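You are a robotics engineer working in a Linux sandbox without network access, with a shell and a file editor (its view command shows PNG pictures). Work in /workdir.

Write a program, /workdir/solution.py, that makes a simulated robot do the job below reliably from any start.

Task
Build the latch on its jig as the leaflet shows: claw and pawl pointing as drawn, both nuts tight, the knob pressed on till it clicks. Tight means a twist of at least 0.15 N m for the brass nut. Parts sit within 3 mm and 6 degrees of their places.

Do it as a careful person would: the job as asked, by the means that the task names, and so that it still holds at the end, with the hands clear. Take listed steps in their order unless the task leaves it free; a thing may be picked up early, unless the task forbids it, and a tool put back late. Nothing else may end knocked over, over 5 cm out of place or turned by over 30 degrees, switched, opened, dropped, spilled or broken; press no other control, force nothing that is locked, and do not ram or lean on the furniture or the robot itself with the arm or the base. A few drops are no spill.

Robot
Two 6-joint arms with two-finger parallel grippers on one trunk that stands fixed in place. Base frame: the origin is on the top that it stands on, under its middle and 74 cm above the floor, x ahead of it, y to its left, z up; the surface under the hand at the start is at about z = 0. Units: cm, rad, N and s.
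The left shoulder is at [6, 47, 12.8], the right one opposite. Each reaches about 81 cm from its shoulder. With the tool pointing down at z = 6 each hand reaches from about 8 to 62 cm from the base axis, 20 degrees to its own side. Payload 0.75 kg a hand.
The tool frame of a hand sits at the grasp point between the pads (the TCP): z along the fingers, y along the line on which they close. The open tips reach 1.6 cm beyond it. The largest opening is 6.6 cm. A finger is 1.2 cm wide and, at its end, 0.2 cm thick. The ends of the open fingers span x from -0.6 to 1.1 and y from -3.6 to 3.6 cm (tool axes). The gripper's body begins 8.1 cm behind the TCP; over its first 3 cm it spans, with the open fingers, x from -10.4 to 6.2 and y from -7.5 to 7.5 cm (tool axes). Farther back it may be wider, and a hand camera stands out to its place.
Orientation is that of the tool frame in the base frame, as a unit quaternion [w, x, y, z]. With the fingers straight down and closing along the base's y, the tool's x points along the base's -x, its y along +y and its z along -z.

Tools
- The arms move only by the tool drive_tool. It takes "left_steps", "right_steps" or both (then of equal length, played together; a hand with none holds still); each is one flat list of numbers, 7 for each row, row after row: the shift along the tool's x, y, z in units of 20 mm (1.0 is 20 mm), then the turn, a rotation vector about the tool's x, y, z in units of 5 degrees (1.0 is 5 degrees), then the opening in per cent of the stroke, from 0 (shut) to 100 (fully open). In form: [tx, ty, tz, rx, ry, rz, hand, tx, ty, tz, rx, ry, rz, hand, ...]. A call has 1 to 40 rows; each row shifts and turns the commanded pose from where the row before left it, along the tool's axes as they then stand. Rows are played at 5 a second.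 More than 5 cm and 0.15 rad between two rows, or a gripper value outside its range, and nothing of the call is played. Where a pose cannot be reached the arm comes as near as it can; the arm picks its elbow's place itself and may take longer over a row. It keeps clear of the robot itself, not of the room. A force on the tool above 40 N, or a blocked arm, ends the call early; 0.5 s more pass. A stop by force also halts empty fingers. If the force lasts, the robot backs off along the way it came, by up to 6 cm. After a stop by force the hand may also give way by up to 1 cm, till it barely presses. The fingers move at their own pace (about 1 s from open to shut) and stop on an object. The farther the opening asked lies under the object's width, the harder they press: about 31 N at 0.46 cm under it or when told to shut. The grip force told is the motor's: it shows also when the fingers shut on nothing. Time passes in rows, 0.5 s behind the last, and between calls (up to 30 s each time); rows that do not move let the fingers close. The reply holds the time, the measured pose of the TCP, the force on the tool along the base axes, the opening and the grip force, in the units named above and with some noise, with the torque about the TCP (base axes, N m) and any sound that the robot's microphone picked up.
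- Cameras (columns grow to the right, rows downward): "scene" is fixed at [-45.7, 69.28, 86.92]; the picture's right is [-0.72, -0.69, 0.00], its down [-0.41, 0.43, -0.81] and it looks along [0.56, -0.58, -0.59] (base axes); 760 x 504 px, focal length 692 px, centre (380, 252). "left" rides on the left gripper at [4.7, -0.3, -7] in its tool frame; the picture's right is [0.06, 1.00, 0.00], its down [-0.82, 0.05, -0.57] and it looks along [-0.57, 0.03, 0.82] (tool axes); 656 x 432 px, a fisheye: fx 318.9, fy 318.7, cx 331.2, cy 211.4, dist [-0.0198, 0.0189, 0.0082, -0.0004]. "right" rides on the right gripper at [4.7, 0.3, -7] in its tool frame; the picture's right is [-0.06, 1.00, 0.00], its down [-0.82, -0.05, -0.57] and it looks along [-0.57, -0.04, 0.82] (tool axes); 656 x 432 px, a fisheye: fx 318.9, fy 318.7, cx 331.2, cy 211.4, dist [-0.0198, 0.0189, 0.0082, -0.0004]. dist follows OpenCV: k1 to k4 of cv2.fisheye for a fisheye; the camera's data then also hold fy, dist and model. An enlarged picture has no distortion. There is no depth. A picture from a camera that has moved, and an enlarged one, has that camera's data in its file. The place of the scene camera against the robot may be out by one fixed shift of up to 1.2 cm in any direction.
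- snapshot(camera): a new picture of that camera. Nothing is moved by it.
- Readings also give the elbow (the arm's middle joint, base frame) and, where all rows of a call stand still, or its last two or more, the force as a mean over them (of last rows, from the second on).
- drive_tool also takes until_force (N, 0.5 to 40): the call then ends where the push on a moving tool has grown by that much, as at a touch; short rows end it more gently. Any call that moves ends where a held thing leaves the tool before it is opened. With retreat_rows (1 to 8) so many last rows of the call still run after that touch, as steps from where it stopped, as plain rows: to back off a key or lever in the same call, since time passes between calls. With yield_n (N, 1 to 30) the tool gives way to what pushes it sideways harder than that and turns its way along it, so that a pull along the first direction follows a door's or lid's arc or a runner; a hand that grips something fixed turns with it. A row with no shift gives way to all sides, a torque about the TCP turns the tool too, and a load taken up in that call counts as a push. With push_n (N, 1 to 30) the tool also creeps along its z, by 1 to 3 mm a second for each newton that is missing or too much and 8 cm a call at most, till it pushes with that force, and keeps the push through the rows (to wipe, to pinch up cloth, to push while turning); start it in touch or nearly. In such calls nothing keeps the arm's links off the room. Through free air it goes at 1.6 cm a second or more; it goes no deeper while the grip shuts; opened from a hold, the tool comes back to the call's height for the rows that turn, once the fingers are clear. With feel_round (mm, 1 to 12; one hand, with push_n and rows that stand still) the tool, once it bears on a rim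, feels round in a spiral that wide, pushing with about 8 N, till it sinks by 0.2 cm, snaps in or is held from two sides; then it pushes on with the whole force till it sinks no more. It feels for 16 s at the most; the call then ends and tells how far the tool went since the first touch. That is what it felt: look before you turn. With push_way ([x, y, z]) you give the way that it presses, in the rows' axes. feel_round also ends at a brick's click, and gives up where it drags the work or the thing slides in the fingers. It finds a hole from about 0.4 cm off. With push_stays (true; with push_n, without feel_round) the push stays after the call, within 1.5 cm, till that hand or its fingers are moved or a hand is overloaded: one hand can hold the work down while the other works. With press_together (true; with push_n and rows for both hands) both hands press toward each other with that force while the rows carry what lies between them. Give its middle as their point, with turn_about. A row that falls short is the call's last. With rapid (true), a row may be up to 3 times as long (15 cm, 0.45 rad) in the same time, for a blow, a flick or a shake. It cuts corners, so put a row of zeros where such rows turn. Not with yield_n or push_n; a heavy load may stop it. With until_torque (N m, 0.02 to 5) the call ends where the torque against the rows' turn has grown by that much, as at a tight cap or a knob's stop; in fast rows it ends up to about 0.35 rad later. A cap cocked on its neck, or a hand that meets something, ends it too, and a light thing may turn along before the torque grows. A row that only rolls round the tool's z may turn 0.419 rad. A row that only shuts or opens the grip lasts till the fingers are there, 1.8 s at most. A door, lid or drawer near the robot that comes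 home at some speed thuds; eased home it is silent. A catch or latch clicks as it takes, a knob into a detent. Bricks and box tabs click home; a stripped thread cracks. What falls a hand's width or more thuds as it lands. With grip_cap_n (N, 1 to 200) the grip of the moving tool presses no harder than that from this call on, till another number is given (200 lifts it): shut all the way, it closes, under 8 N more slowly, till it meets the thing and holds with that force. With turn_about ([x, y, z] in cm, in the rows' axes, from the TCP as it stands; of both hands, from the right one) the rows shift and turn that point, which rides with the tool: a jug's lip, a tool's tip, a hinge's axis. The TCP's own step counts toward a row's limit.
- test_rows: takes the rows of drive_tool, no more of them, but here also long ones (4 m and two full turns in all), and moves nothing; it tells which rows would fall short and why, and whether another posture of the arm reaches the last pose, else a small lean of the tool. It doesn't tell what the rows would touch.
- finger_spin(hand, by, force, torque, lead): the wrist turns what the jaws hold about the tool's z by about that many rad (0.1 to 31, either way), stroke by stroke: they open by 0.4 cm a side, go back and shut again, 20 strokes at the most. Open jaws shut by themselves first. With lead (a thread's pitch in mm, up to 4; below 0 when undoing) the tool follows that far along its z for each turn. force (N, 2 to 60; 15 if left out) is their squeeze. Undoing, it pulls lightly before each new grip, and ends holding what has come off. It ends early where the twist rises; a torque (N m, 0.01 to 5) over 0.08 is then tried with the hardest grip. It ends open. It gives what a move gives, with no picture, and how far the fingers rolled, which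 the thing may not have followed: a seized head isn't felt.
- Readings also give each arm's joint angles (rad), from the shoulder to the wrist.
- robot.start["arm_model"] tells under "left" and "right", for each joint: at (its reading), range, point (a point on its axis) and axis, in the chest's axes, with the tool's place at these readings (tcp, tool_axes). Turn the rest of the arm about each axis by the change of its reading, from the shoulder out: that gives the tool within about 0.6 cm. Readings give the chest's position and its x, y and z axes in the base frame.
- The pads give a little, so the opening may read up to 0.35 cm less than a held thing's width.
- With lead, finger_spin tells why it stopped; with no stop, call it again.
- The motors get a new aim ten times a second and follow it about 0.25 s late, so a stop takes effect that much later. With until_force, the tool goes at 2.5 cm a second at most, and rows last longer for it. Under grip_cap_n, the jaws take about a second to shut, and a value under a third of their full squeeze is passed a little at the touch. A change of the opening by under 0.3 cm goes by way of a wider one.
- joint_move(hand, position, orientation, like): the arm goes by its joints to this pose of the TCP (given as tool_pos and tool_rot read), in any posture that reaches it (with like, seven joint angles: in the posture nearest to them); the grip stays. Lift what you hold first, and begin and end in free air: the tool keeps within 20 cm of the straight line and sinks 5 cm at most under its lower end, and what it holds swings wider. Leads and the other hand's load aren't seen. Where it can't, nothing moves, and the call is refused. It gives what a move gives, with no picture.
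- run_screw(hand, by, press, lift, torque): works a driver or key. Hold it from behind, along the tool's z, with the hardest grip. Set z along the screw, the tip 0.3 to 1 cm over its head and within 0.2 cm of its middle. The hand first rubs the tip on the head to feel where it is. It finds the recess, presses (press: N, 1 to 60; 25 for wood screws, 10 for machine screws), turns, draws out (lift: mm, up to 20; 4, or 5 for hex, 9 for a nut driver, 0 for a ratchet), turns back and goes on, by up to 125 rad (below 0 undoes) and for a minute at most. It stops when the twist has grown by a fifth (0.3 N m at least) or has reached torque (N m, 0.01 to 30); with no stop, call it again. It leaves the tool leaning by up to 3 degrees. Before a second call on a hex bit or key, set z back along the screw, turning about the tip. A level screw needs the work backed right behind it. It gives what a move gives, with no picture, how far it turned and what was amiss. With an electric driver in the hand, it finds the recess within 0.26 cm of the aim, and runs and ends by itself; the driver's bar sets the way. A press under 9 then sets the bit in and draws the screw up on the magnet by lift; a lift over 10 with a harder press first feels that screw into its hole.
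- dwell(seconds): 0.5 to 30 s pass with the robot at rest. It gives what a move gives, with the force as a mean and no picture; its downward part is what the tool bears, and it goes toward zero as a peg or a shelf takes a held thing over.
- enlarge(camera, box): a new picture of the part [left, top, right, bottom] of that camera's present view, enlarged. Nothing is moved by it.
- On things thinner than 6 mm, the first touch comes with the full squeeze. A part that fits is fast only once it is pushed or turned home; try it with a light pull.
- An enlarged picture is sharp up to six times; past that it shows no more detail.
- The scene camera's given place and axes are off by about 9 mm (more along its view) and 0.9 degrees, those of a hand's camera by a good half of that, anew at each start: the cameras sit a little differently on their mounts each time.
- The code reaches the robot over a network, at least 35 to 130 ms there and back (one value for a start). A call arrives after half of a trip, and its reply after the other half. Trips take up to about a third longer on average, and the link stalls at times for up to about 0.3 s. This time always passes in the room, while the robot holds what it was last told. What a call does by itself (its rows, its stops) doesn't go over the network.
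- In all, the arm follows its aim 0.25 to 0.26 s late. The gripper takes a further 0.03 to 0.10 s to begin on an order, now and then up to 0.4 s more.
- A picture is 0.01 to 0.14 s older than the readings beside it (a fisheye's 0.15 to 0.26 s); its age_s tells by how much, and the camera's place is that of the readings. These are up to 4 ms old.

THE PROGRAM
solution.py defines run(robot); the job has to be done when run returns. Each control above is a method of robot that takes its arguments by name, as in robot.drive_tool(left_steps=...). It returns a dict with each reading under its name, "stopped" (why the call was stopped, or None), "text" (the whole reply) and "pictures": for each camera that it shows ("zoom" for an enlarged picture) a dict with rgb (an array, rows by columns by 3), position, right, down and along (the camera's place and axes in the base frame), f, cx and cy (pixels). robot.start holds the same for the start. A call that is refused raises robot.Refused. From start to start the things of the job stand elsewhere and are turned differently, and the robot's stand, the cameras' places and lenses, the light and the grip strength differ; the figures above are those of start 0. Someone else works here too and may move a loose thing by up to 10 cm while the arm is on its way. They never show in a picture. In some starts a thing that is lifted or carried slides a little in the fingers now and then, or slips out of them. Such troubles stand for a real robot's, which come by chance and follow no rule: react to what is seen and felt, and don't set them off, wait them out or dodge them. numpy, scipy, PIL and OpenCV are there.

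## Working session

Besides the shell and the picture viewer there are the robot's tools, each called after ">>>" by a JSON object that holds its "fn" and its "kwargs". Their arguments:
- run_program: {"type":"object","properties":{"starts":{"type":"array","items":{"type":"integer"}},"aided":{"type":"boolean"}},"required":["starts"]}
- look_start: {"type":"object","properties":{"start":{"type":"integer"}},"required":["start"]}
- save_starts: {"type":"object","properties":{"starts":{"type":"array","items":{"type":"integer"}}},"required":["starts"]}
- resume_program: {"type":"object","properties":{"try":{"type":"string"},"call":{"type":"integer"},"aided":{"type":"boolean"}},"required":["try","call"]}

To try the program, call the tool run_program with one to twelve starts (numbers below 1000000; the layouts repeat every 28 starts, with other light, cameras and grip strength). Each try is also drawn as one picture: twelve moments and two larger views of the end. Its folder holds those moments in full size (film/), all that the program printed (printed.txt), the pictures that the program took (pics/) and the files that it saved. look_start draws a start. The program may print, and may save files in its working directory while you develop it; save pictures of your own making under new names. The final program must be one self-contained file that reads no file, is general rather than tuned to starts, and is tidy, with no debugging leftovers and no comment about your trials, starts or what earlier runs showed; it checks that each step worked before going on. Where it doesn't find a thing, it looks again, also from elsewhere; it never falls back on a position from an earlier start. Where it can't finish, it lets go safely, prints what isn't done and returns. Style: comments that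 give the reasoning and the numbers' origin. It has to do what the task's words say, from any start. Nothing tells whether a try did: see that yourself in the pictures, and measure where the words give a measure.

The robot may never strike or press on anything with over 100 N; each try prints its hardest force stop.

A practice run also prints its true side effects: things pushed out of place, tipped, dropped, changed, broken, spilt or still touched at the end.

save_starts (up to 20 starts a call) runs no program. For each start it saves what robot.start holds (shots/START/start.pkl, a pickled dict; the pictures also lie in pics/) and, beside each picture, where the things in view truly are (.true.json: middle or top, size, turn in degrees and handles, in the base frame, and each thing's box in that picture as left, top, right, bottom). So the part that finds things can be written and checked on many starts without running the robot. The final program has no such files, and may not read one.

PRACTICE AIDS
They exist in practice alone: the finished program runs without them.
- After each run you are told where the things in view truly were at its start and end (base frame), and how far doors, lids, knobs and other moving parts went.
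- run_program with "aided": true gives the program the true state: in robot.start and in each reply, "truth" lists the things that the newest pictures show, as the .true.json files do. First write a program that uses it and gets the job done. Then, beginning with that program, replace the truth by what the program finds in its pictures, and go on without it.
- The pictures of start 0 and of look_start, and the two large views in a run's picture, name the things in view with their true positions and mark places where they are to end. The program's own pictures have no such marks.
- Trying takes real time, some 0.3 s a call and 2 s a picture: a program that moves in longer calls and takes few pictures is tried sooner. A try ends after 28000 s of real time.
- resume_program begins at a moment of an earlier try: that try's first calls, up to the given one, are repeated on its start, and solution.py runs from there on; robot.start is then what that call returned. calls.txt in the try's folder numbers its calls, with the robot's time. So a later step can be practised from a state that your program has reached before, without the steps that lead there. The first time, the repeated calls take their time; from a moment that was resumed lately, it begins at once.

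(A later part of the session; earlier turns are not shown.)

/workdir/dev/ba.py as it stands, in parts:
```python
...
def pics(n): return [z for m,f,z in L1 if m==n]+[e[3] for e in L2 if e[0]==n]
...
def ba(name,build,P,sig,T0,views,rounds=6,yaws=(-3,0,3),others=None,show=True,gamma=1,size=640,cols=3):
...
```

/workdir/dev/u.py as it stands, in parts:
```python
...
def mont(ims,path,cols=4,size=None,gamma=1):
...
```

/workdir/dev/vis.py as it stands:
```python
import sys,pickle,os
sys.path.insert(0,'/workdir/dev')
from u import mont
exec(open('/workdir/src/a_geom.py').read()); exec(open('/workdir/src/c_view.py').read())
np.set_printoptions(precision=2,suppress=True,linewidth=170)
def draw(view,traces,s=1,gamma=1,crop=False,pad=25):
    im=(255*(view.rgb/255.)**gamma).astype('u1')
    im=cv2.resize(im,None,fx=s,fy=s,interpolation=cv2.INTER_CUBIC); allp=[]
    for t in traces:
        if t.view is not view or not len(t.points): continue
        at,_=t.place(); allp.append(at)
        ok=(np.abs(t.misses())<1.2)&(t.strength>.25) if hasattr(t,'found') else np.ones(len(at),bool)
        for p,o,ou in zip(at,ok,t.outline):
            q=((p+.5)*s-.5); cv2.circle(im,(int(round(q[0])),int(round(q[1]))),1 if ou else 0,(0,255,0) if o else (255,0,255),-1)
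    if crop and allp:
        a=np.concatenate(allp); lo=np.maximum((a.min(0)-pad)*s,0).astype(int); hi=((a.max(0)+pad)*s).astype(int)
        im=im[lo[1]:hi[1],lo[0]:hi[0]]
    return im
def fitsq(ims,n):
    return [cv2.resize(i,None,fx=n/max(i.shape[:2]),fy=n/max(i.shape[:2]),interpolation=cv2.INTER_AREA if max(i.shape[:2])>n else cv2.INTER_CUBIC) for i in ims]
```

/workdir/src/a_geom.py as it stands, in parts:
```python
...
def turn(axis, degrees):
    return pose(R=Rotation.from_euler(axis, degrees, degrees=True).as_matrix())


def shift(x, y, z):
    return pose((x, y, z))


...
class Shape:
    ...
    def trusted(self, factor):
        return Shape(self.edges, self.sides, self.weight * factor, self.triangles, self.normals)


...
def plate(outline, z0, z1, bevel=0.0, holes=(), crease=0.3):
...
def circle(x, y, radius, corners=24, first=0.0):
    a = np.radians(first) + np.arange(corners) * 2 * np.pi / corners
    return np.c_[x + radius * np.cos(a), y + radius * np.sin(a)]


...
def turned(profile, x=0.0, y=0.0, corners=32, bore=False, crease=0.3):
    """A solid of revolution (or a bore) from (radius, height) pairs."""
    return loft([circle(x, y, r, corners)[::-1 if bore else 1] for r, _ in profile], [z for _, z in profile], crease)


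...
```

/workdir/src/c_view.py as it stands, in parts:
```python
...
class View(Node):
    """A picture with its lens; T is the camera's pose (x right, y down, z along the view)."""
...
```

View /workdir/view/a.png

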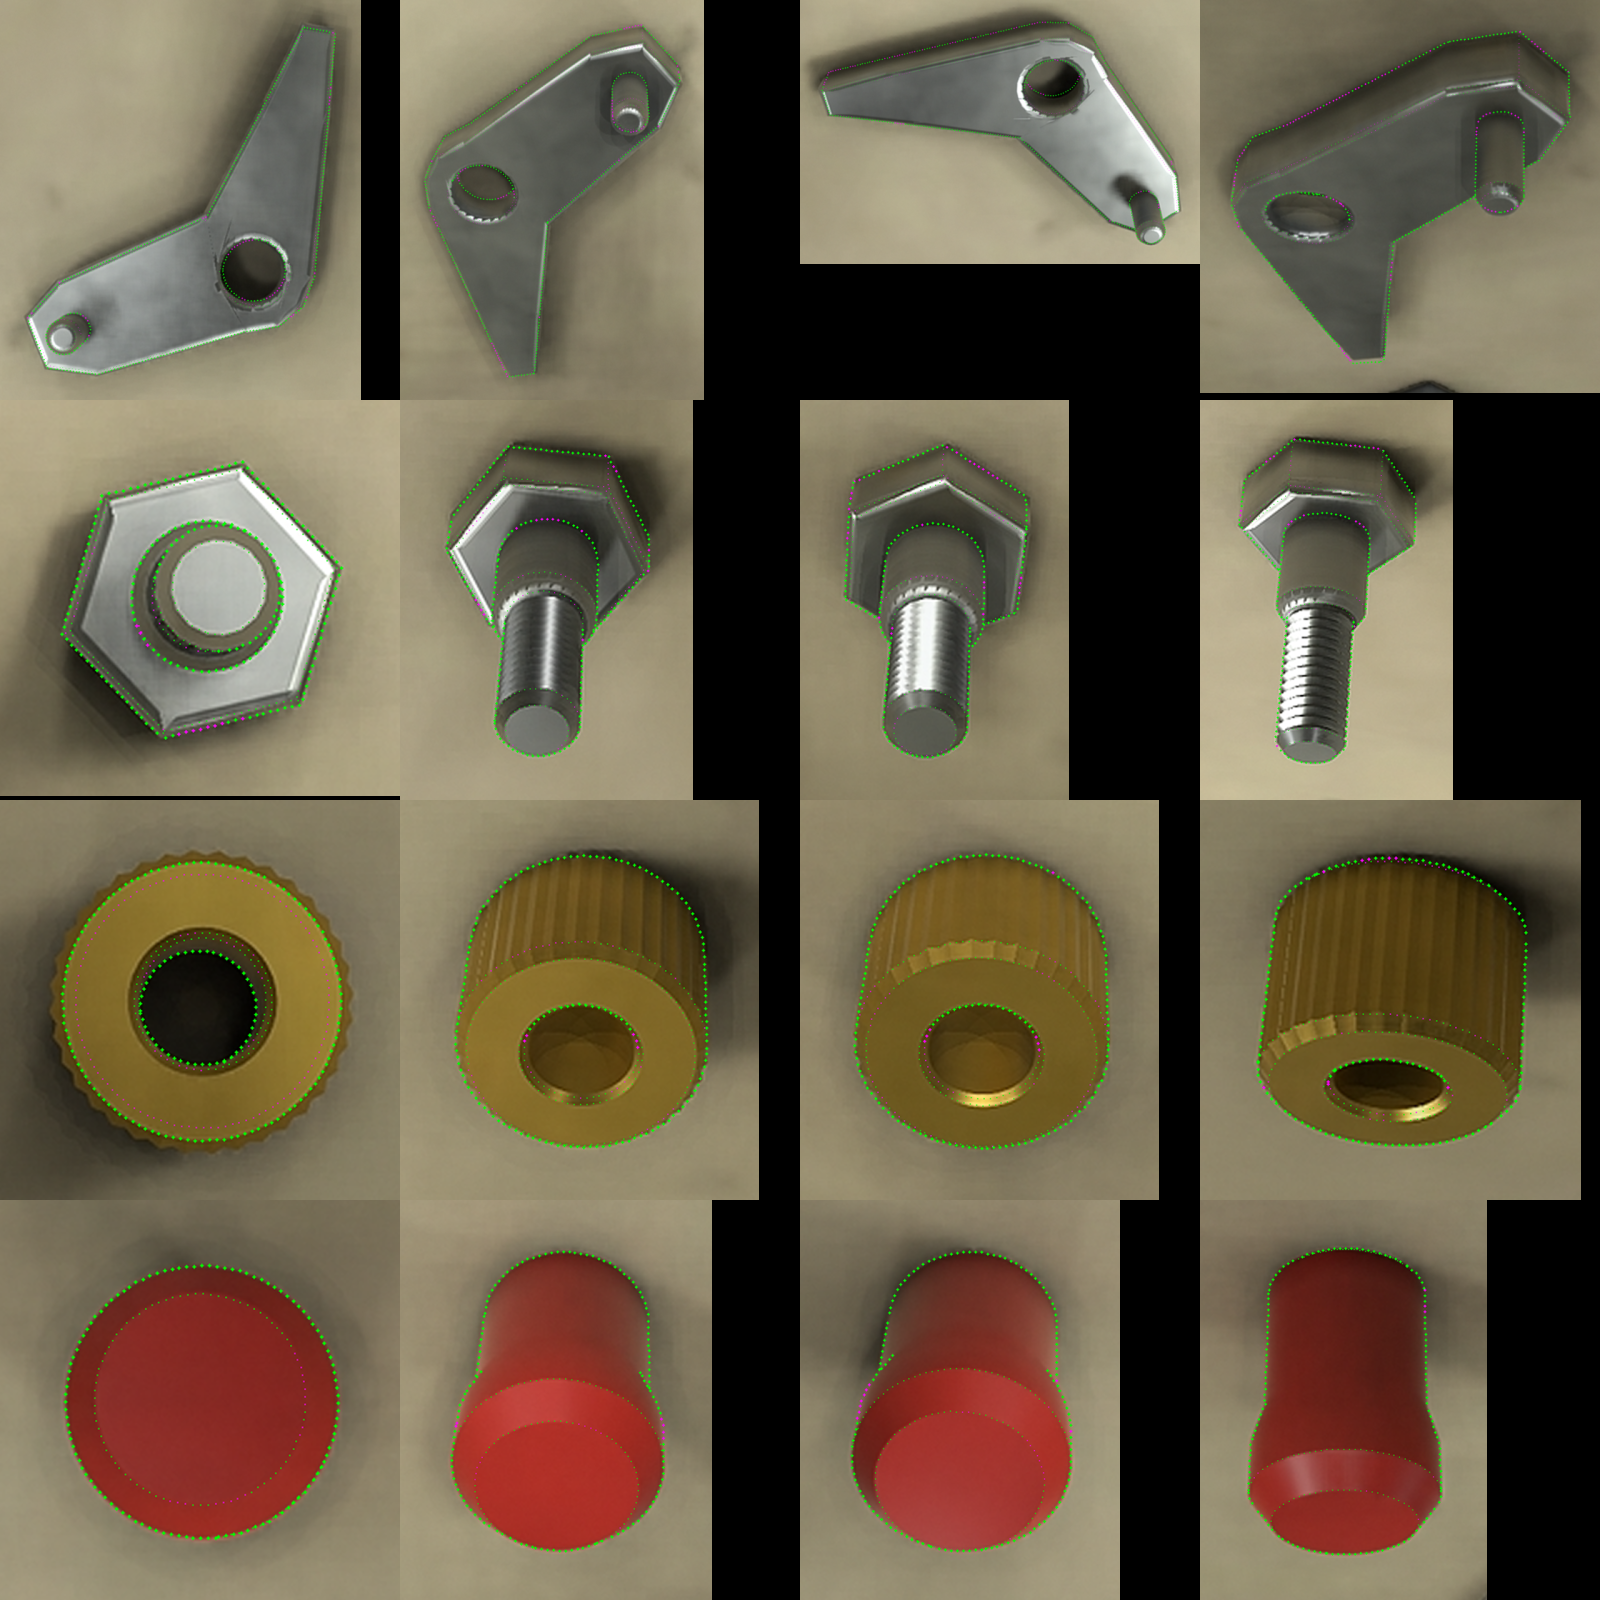

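```bash
cd /workdir; cat > dev/ba3.py <<'E'
from ba import *
def cv(p):
    q=(np.array(p,float)-(381.5,1232.5))*[1,-1]/4.9*1.03
    return q@turn('z',3)[:2,:2].T
o=cv([(162,975),(173,1012),(166,1045),(140,1068),(107,1076),(79,1074),(78,1101),(155,1289),(178,1312),(463,1481),(492,1485),(498,1471),(476,1433),(482,1393),(518,1372),(557,1384),(589,1437),(620,1453),(652,1445),(653,1405),(537,994)])
hs=cv([(248,1134),(292,1207),(611,1409)]); bs=cv([(334,1319),(547,1340)])
def bracket(o,t,b,piv,r1,r2,hs,hr,fx,fy,fa,fl,ft,tp,ta,tl,tab):
    holes=[circle(-piv[0],-piv[1],r1),circle(piv[0],piv[1],r2)]+[circle(*h,r,16) for h,r in zip(hs,hr)]
    s=plate(o,0,t,b,holes)
    s+=plate(box(fx[0],fx[1],1,fl),0,ft,b).at(shift(0,fy,0)@turn('x',fa))
    s+=plate(tab,0,ft,b).at(shift(*tp,0)@turn('z',ta)@turn('x',tl)).trusted(.5)
    return s
tab=[(0,1),(13,1),(13,11),(5.5,11),(5.5,16),(8,16),(8,20),(0,20)]
P=dict(o=o,t=3,b=.5,piv=(33.81,3.55),r1=6.7,r2=5.9,hs=hs,hr=(3,3,4),fx=(-48.5,30),fy=53.5,fa=70,fl=21,ft=2.7,tp=(42,8),ta=108,tl=100,tab=tab)
o,i1,_=ba('bracket',bracket,P,dict(o=.7,piv=.001,b=.1,fy=3,fa=8,fl=2,tp=4,ta=3,tl=10,tab=1.5,ft=.4),shift(305,339,-6)@turn('z',-171)@shift(-1,-3,0),[View(p) for p in pics('bracket')],20,gamma=.6,show=False)
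mont(fitsq([i1[k] for k in (0,1,2,6,7,8)],640),'view/a.png',3)
def rr(x0,x1,y0,y1,r): return np.concatenate([circle(x,y,r,12,a)[:4] for x,y,a in ((x1-r,y0+r,-90),(x1-r,y1-r,0),(x0+r,y1-r,90),(x0+r,y0+r,180))])
def jig(base,bh,bb,top,tr,H,h1,tb,mid,piv,R,lab,sc,sr,sh):
    s=plate(box(*base),0,bh,bb)+plate(box(*mid),bh,h1,0)
    s+=plate(rr(*top,tr),h1,H,tb,[circle(-piv[0],-piv[1],R,6),circle(piv[0],piv[1],R,6)],crease=.5)
    s+=plate(box(*lab),bh,bh+.01,0,crease=1)
    for x in sc[:2]:
        for y in sc[2:]: s+=turned([(sr,bh),(sr,sh-.8),(sr-.8,sh)],x,y,16).trusted(.5)
    return s
P=dict(base=(-72.5,72.5,-48,49),bh=8,bb=.8,top=(-54.5,54.5,-25,46),tr=4,H=25,h1=17,tb=.6,mid=(-54.5,54.5,-25,46),piv=(33.81,3.55),R=11.5,lab=(-40,38,-45,-29.5),sc=(-65,65,-40,40),sr=6,sh=13)
o,i2,_=ba('jig',jig,P,dict(piv=.001,base=3,bh=2,H=3,h1=3,lab=3,sc=2,sh=2,top=2,mid=2,bb=.3,tb=.3),shift(378,-15,-8)@turn('z',-91),[View(p) for p in pics('jig')],30,show=False)
mont(fitsq([i2[k] for k in (0,1,2,5,6,7)],640),'view/b.png',3)
E
time python3 dev/ba3.py
```

```text
== bracket support [0.93 0.92 0.89 0.91 0.9  0.92 0.88 0.89 0.9  0.81]
o [[-49.33, 51.7], [-46.6, 44.07], [-47.68, 37.16], [-52.67, 32.13], [-59.44, 30.15], [-65.51, 30.11], [-65.41, 24.16], [-46.64, -14.37], [-41.64, -18.39], [19.94, -51.13], [25.86, -51.28], [26.76, -48.43], [21.79, -40.57], [22.71, -32.38], [29.8, -27.32], [38.77, -30.12], [46.01, -40.41], [51.95, -43.25], [58.65, -41.23], [58.51, -33.37], [29.98, 51.88]] +-0.57
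t 2.77 +-0.06
b 0.31 +-0.02
piv [33.81, 3.55] +-0.00
r1 6.8 +-0.04
r2 5.86 +-0.05
hs [[-28.71, 19.39], [-18.75, 4.42], [49.82, -34.36]] +-0.11
hr [3.13, 3.14, 4.08] +-0.07
fx [-49.64, 29.54] +-0.12
fy 53.35 +-0.10
fa 66.34 +-0.21
fl 18.77 +-0.09
ft 2.29 +-0.05
tp [42.24, 8.56] +-0.52
ta 107.45 +-1.02
tl 101.83 +-0.83
tab [[-0.5, 1.34], [13.37, 1.0], [13.37, 11.25], [5.59, 11.22], [5.63, 16.15], [7.95, 16.12], [8.22, 19.67], [-0.56, 19.95]] +-1.03
size [124.16 112.03  19.47] mid [-3.43  4.74  9.73]
    [-2.87  0.16 -0.09] [-1.2   1.82 -2.71]
    [ 8.46 -0.85 -3.07] [-0.34  0.04 -3.23]
    [ 1.49  1.44 -2.56] [ 0.41 -0.25 -3.27]
    [ 5.14  2.35 -3.58] [-1.28  0.9  -2.88]
    [-1.06 -9.13  0.66] [-1.84  0.19 -2.99]
    [ 0.64  3.45 -0.74] [-0.75  2.06 -2.7 ]
    [ 9.66 -3.8  -3.83] [-0.46  1.1  -3.09]
    [ 5.31 -7.3  -3.22] [ 0.71  0.47 -2.88]
    [-0.46  0.65 -3.08] [-0.75 -0.62 -3.15]
    [-1.16 -2.29 -2.13] [-0.22 -0.85 -2.99]
== jig support [0.92 0.87 0.85 0.94 0.87 0.91 0.9  0.91 0.91]
base [-73.16, 74.07, -49.31, 49.51] +-0.16
bh 9.55 +-0.11
bb 1.35 +-0.06
top [-54.6, 54.26, -25.06, 45.76] +-0.09
tr 3.68 +-0.19
H 28.56 +-0.14
h1 19.9 +-0.13
tb 0.01 +-0.03
mid [-54.69, 54.09, -25.3, 45.95] +-0.44
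piv [33.81, 3.55] +-0.00
R 11.82 +-0.04
lab [-43.29, 36.97, -46.39, -30.51] +-0.12
sc [-65.65, 65.87, -39.84, 40.01] +-0.21
sr 5.21 +-0.06
sh 13.86 +-0.20
size [147.23  98.83  28.56] mid [ 0.46  0.1  14.28]
    [13.63  7.84  3.62] [ 1.64  0.05 -1.59]
    [ 9.03 -3.06  1.09] [ 0.35  0.39 -1.89]
    [11.52 -2.42  1.24] [ 1.2   0.98 -1.62]
    [13.65  6.76  3.5 ] [ 1.71  0.94 -1.69]
    [3.16 9.02 3.9 ] [ 0.38  1.51 -1.75]
    [ 8.6  -3.15  1.03] [ 0.19  0.39 -1.87]
    [ 5.26 -2.21 -0.58] [ 0.29  0.03 -1.95]
    [12.14 -0.51  1.61] [-0.23  0.28 -1.87]
    [13.42  0.24  0.81] [ 0.92  1.43 -1.53]
real	0m47.685s
user	1m16.994s
sys	0m0.845s
```

View /workdir/view/a.png

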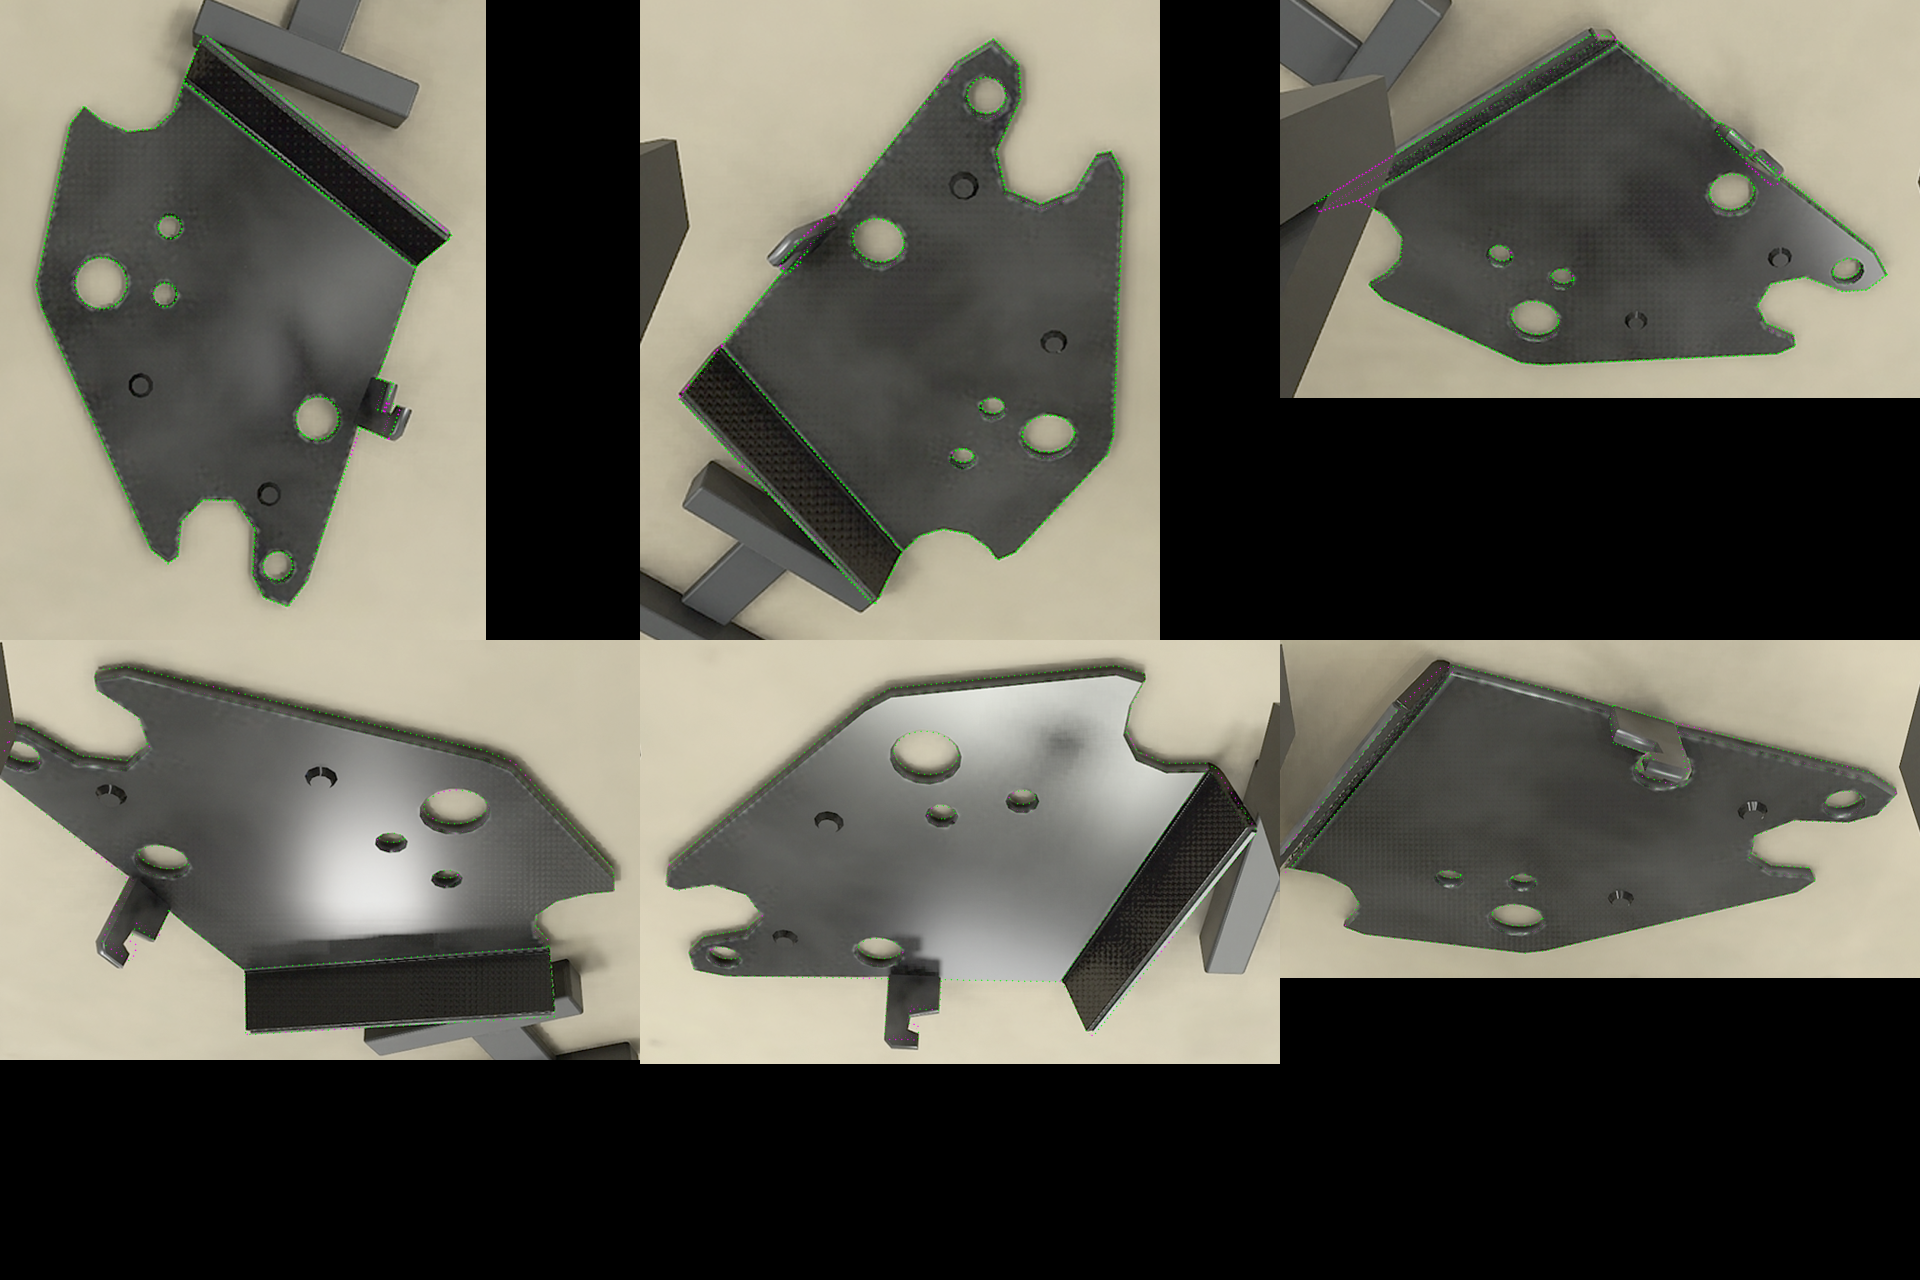

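View /workdir/view/b.png

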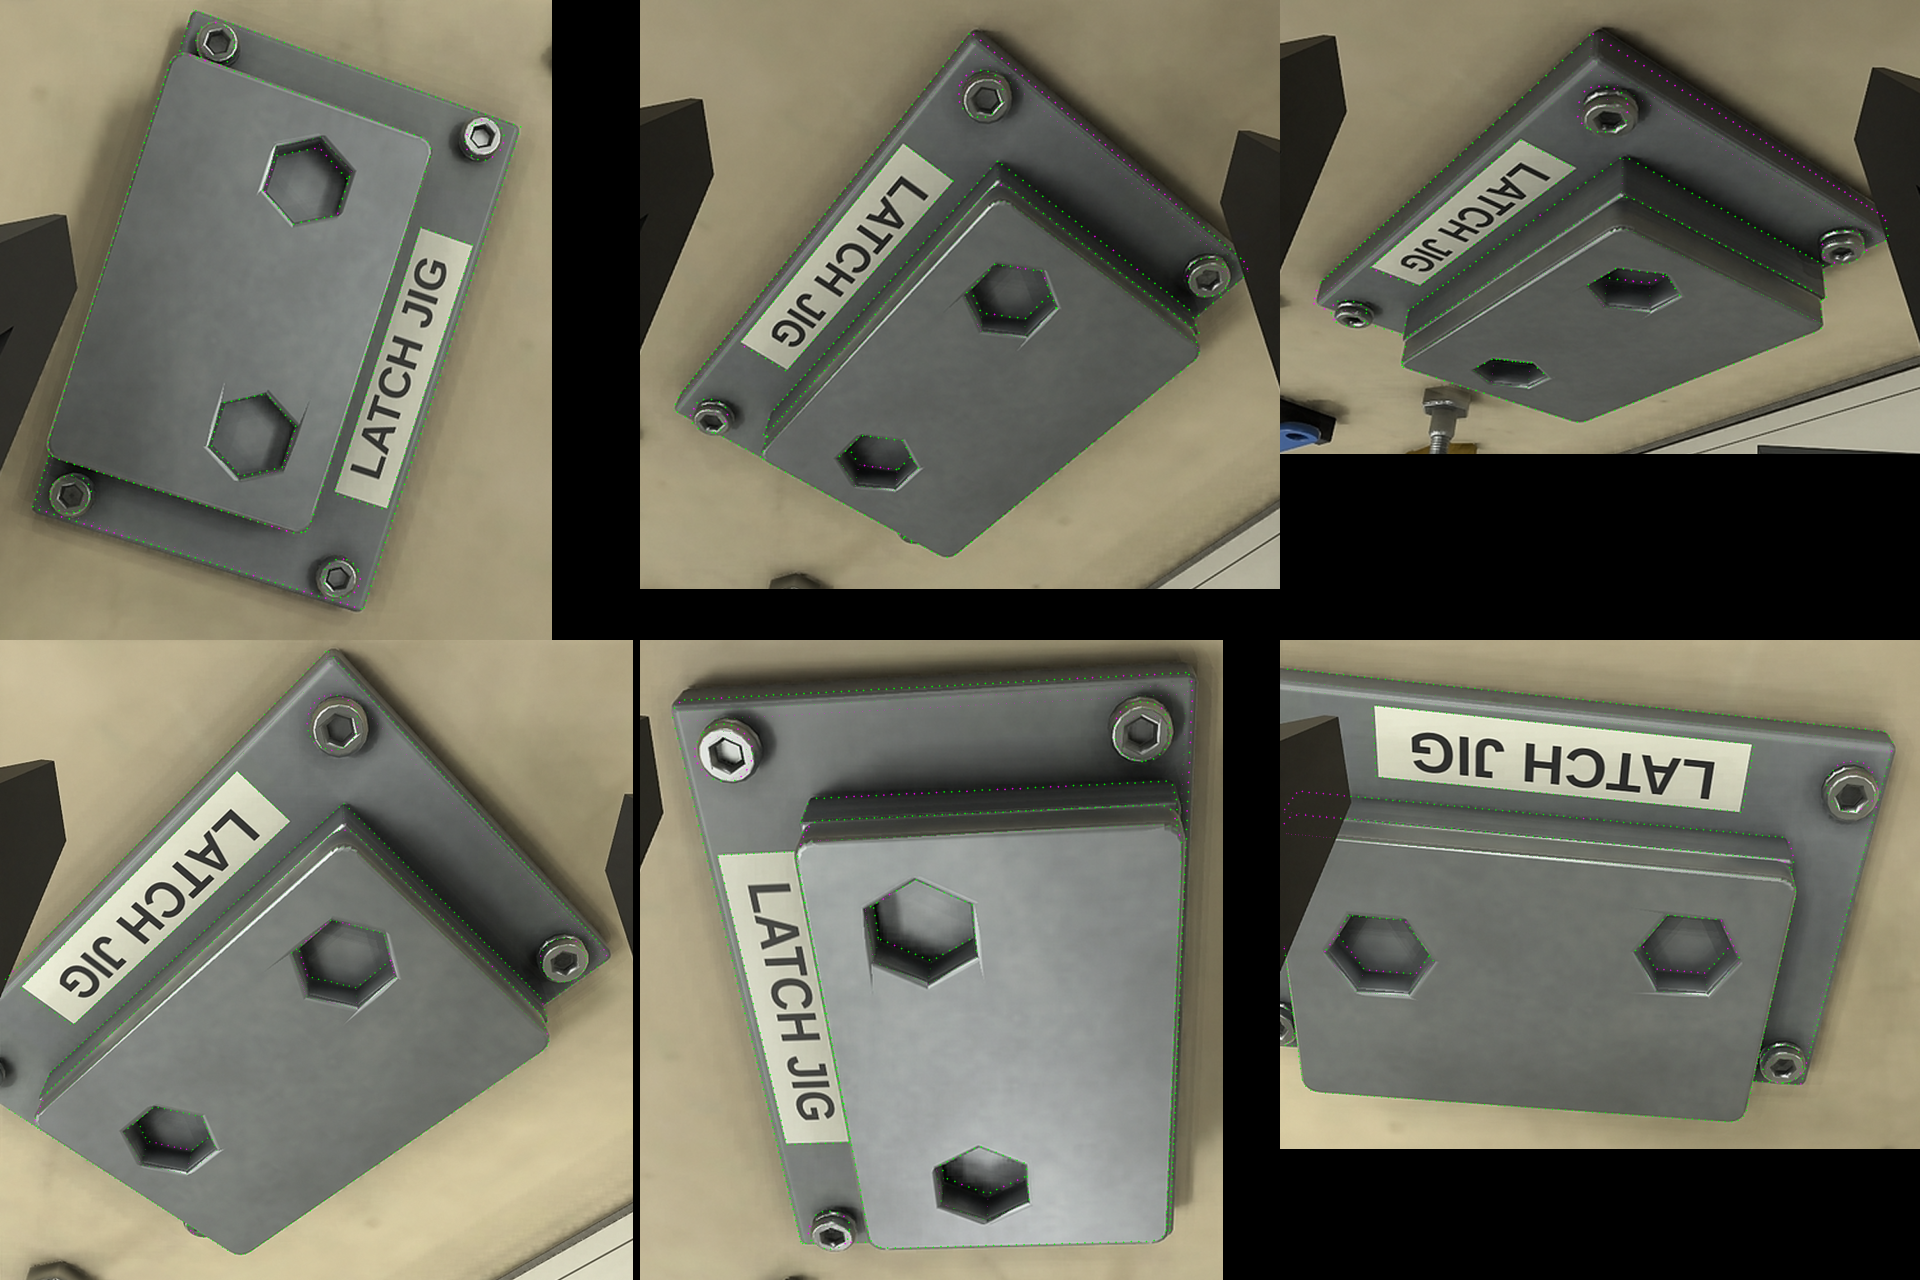

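```bash
cd /workdir; cat > dev/lf.py <<'E'
from ba import *
im=L2[12][3]['rgb']
# base plate corners in the leaflet picture (upside down)
src=np.float32([(106.5,125),(428.5,113.3),(438.3,325.5),(109.8,339)])
S=6
def px(p): p=np.asarray(p,float); return np.c_[(p[:,0]+85)*S,(70-p[:,1])*S]
dst=px([(74,-49.5),(-74,-49.5),(-74,49.5),(74,49.5)]).astype('f4')
w=cv2.warpPerspective(im,cv2.getPerspectiveTransform(src-.5,dst),(170*S,130*S),flags=cv2.INTER_CUBIC)
w=(255*(w/255.)**.7).astype('u1')
pw=np.array([[-25.51, 22.36], [-10.78, -1.16], [-8.33, -6.69], [-3.61, -10.01], [2.16, -10.52], [45.55, -2.13], [45.05, 3.71], [7.36, 11.13], [-11.32, 33.44], [-19.28, 37.39], [-26.94, 31.45]])
cw=np.array([[-20.0, -1.94], [-14.99, -7.12], [-17.04, -29.16], [-13.09, -43.12], [-8.11, -43.11], [-7.07, -20.08], [-1.99, -15.56], [5.99, -15.6], [11.04, -20.13], [11.04, -38.18], [15.81, -38.08], [17.92, -17.15], [8.08, -1.53], [7.57, 3.05], [4.91, 6.56], [0.62, 8.16], [-2.9, 7.53], [-5.66, 5.67], [-6.86, 4.11], [-20.91, 3.99]])
br=np.array([[-49.33, 51.7], [-46.6, 44.07], [-47.68, 37.16], [-52.67, 32.13], [-59.44, 30.15], [-65.51, 30.11], [-65.41, 24.16], [-46.64, -14.37], [-41.64, -18.39], [19.94, -51.13], [25.86, -51.28], [26.76, -48.43], [21.79, -40.57], [22.71, -32.38], [29.8, -27.32], [38.77, -30.12], [46.01, -40.41], [51.95, -43.25], [58.65, -41.23], [58.51, -33.37], [29.98, 51.88]])
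for o in (pw+(-33.8,-3.55),cw+(33.8,3.55),br,circle(-33.8-18.8,-3.55+28.6,9),circle(-33.8,-3.55,10),circle(33.8,3.55,10)):
    cv2.polylines(w,[np.int32(px(o)*16)],True,(0,255,0),1,cv2.LINE_AA,4)
f=cv2.resize(L2[19][3]['rgb'][180:480,180:480],(780,780),interpolation=cv2.INTER_CUBIC)
mont([w,(255*(f/255.)**.6).astype('u1')],'view/a.png',2)
E
python3 dev/lf.py
```

```text
(no output)
```

View /workdir/view/a.png

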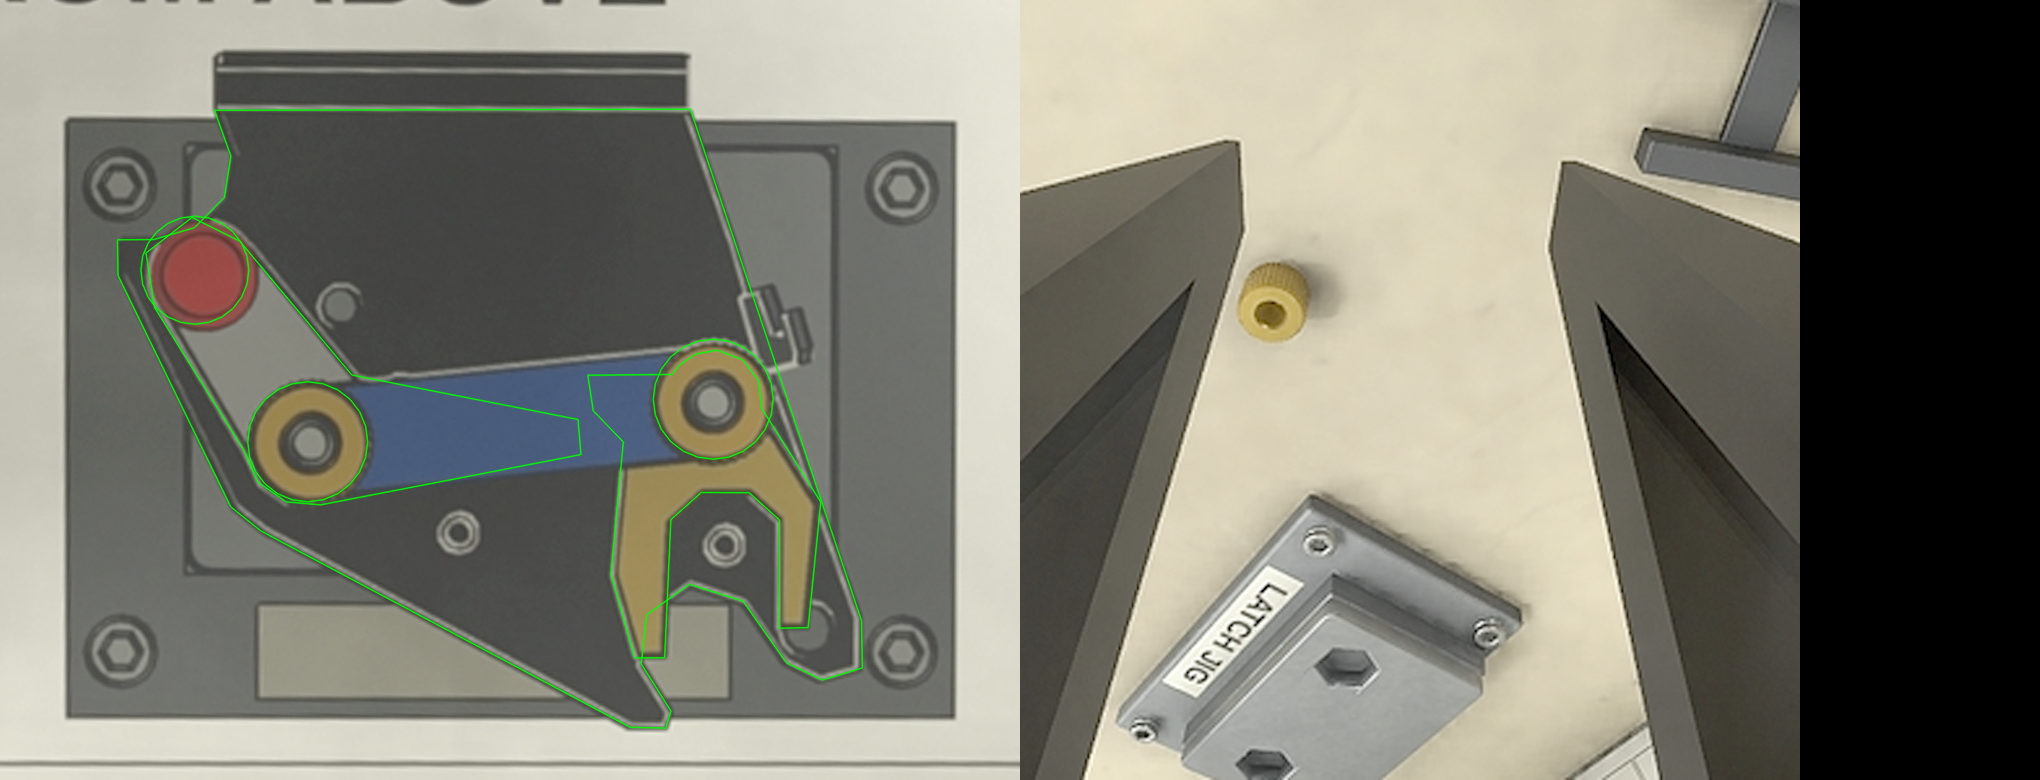

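```bash
cd /workdir; cat > dev/ba4.py <<'E'
from ba import *
def rr(x0,x1,y0,y1,r): return np.concatenate([circle(x,y,r,12,a)[:4] for x,y,a in ((x1-r,y0+r,-90),(x1-r,y1-r,0),(x0+r,y1-r,90),(x0+r,y0+r,180))])
def jig(bx,by,bh,bb,top,tr,H,h1,tb,piv,R,lab,sc,sr,sh,mb):
    s=plate(box(-bx,bx,*by),0,bh,bb)+plate(box(-top[0],top[0],top[1],top[2]),bh,h1,mb).trusted(.5)
    s+=plate(rr(-top[0],top[0],top[1],top[2],tr),h1,H,tb,[circle(-piv[0],-piv[1],R,6),circle(piv[0],piv[1],R,6)],crease=.5)
    s+=plate(box(*lab),bh,bh+.01,0,crease=1)
    for x in (-sc[0],sc[0]):
        for y in (-sc[1],sc[1]): s+=turned([(sr,bh),(sr,sh-.6),(sr-.6,sh)],x,y,16).trusted(.5)
    return s
for bh in (10.,12.):
  P=dict(bx=74.3,by=(-49.7,49.7),bh=bh,bb=1.2,top=(54.8,-25.3,46),tr=4,H=bh+18.8,h1=bh+10.2,tb=.5,piv=(33.81,3.55),R=11.6,lab=(-43.2,37,-46.4,-30.5),sc=(65.7,40),sr=5.5,sh=bh+4.5,mb=.8)
  o,i2,_=ba('jig',jig,P,dict(piv=.001,bh=1,H=1,h1=1,bb=.3,tb=.1,mb=.2),shift(378,-15,-8)@turn('z',-92.5),[View(p) for p in pics('jig')],15,show=False)
mont(fitsq([i2[k] for k in (2,8)],950),'view/b.png',2)
E
time python3 dev/ba4.py | grep -v '^   '
```

```text
== jig support [0.96 0.94 0.93 0.94 0.87 0.93 0.89 0.91 0.9 ]
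bx 74.29 +-0.10
by [-49.26, 49.42] +-0.10
bh 10.63 +-0.10
bb 1.01 +-0.05
top [54.52, -25.2, 45.71] +-0.07
tr 3.56 +-0.20
H 29.97 +-0.13
h1 21.37 +-0.12
tb 0.07 +-0.03
piv [33.81, 3.55] +-0.00
R 11.77 +-0.04
lab [-42.85, 37.02, -46.57, -30.63] +-0.11
sc [65.77, 39.8] +-0.11
sr 5.2 +-0.06
sh 15.14 +-0.18
mb 0.53 +-0.09
size [148.59  98.68  29.97] mid [ 0.    0.08 14.99]
== jig support [0.96 0.95 0.93 0.93 0.88 0.91 0.9  0.92 0.89]
bx 74.45 +-0.10
by [-49.32, 49.6] +-0.10
bh 10.83 +-0.10
bb 1.08 +-0.05
top [54.63, -25.28, 45.8] +-0.07
tr 3.5 +-0.20
H 30.26 +-0.13
h1 21.64 +-0.12
tb 0.08 +-0.03
piv [33.81, 3.55] +-0.00
R 11.81 +-0.04
lab [-42.93, 37.08, -46.66, -30.69] +-0.11
sc [65.84, 39.85] +-0.11
sr 5.07 +-0.06
sh 15.7 +-0.19
mb 0.54 +-0.09
size [148.91  98.92  30.26] mid [ 0.    0.14 15.13]
real	0m28.329s
user	0m48.300s
sys	0m0.822s
```

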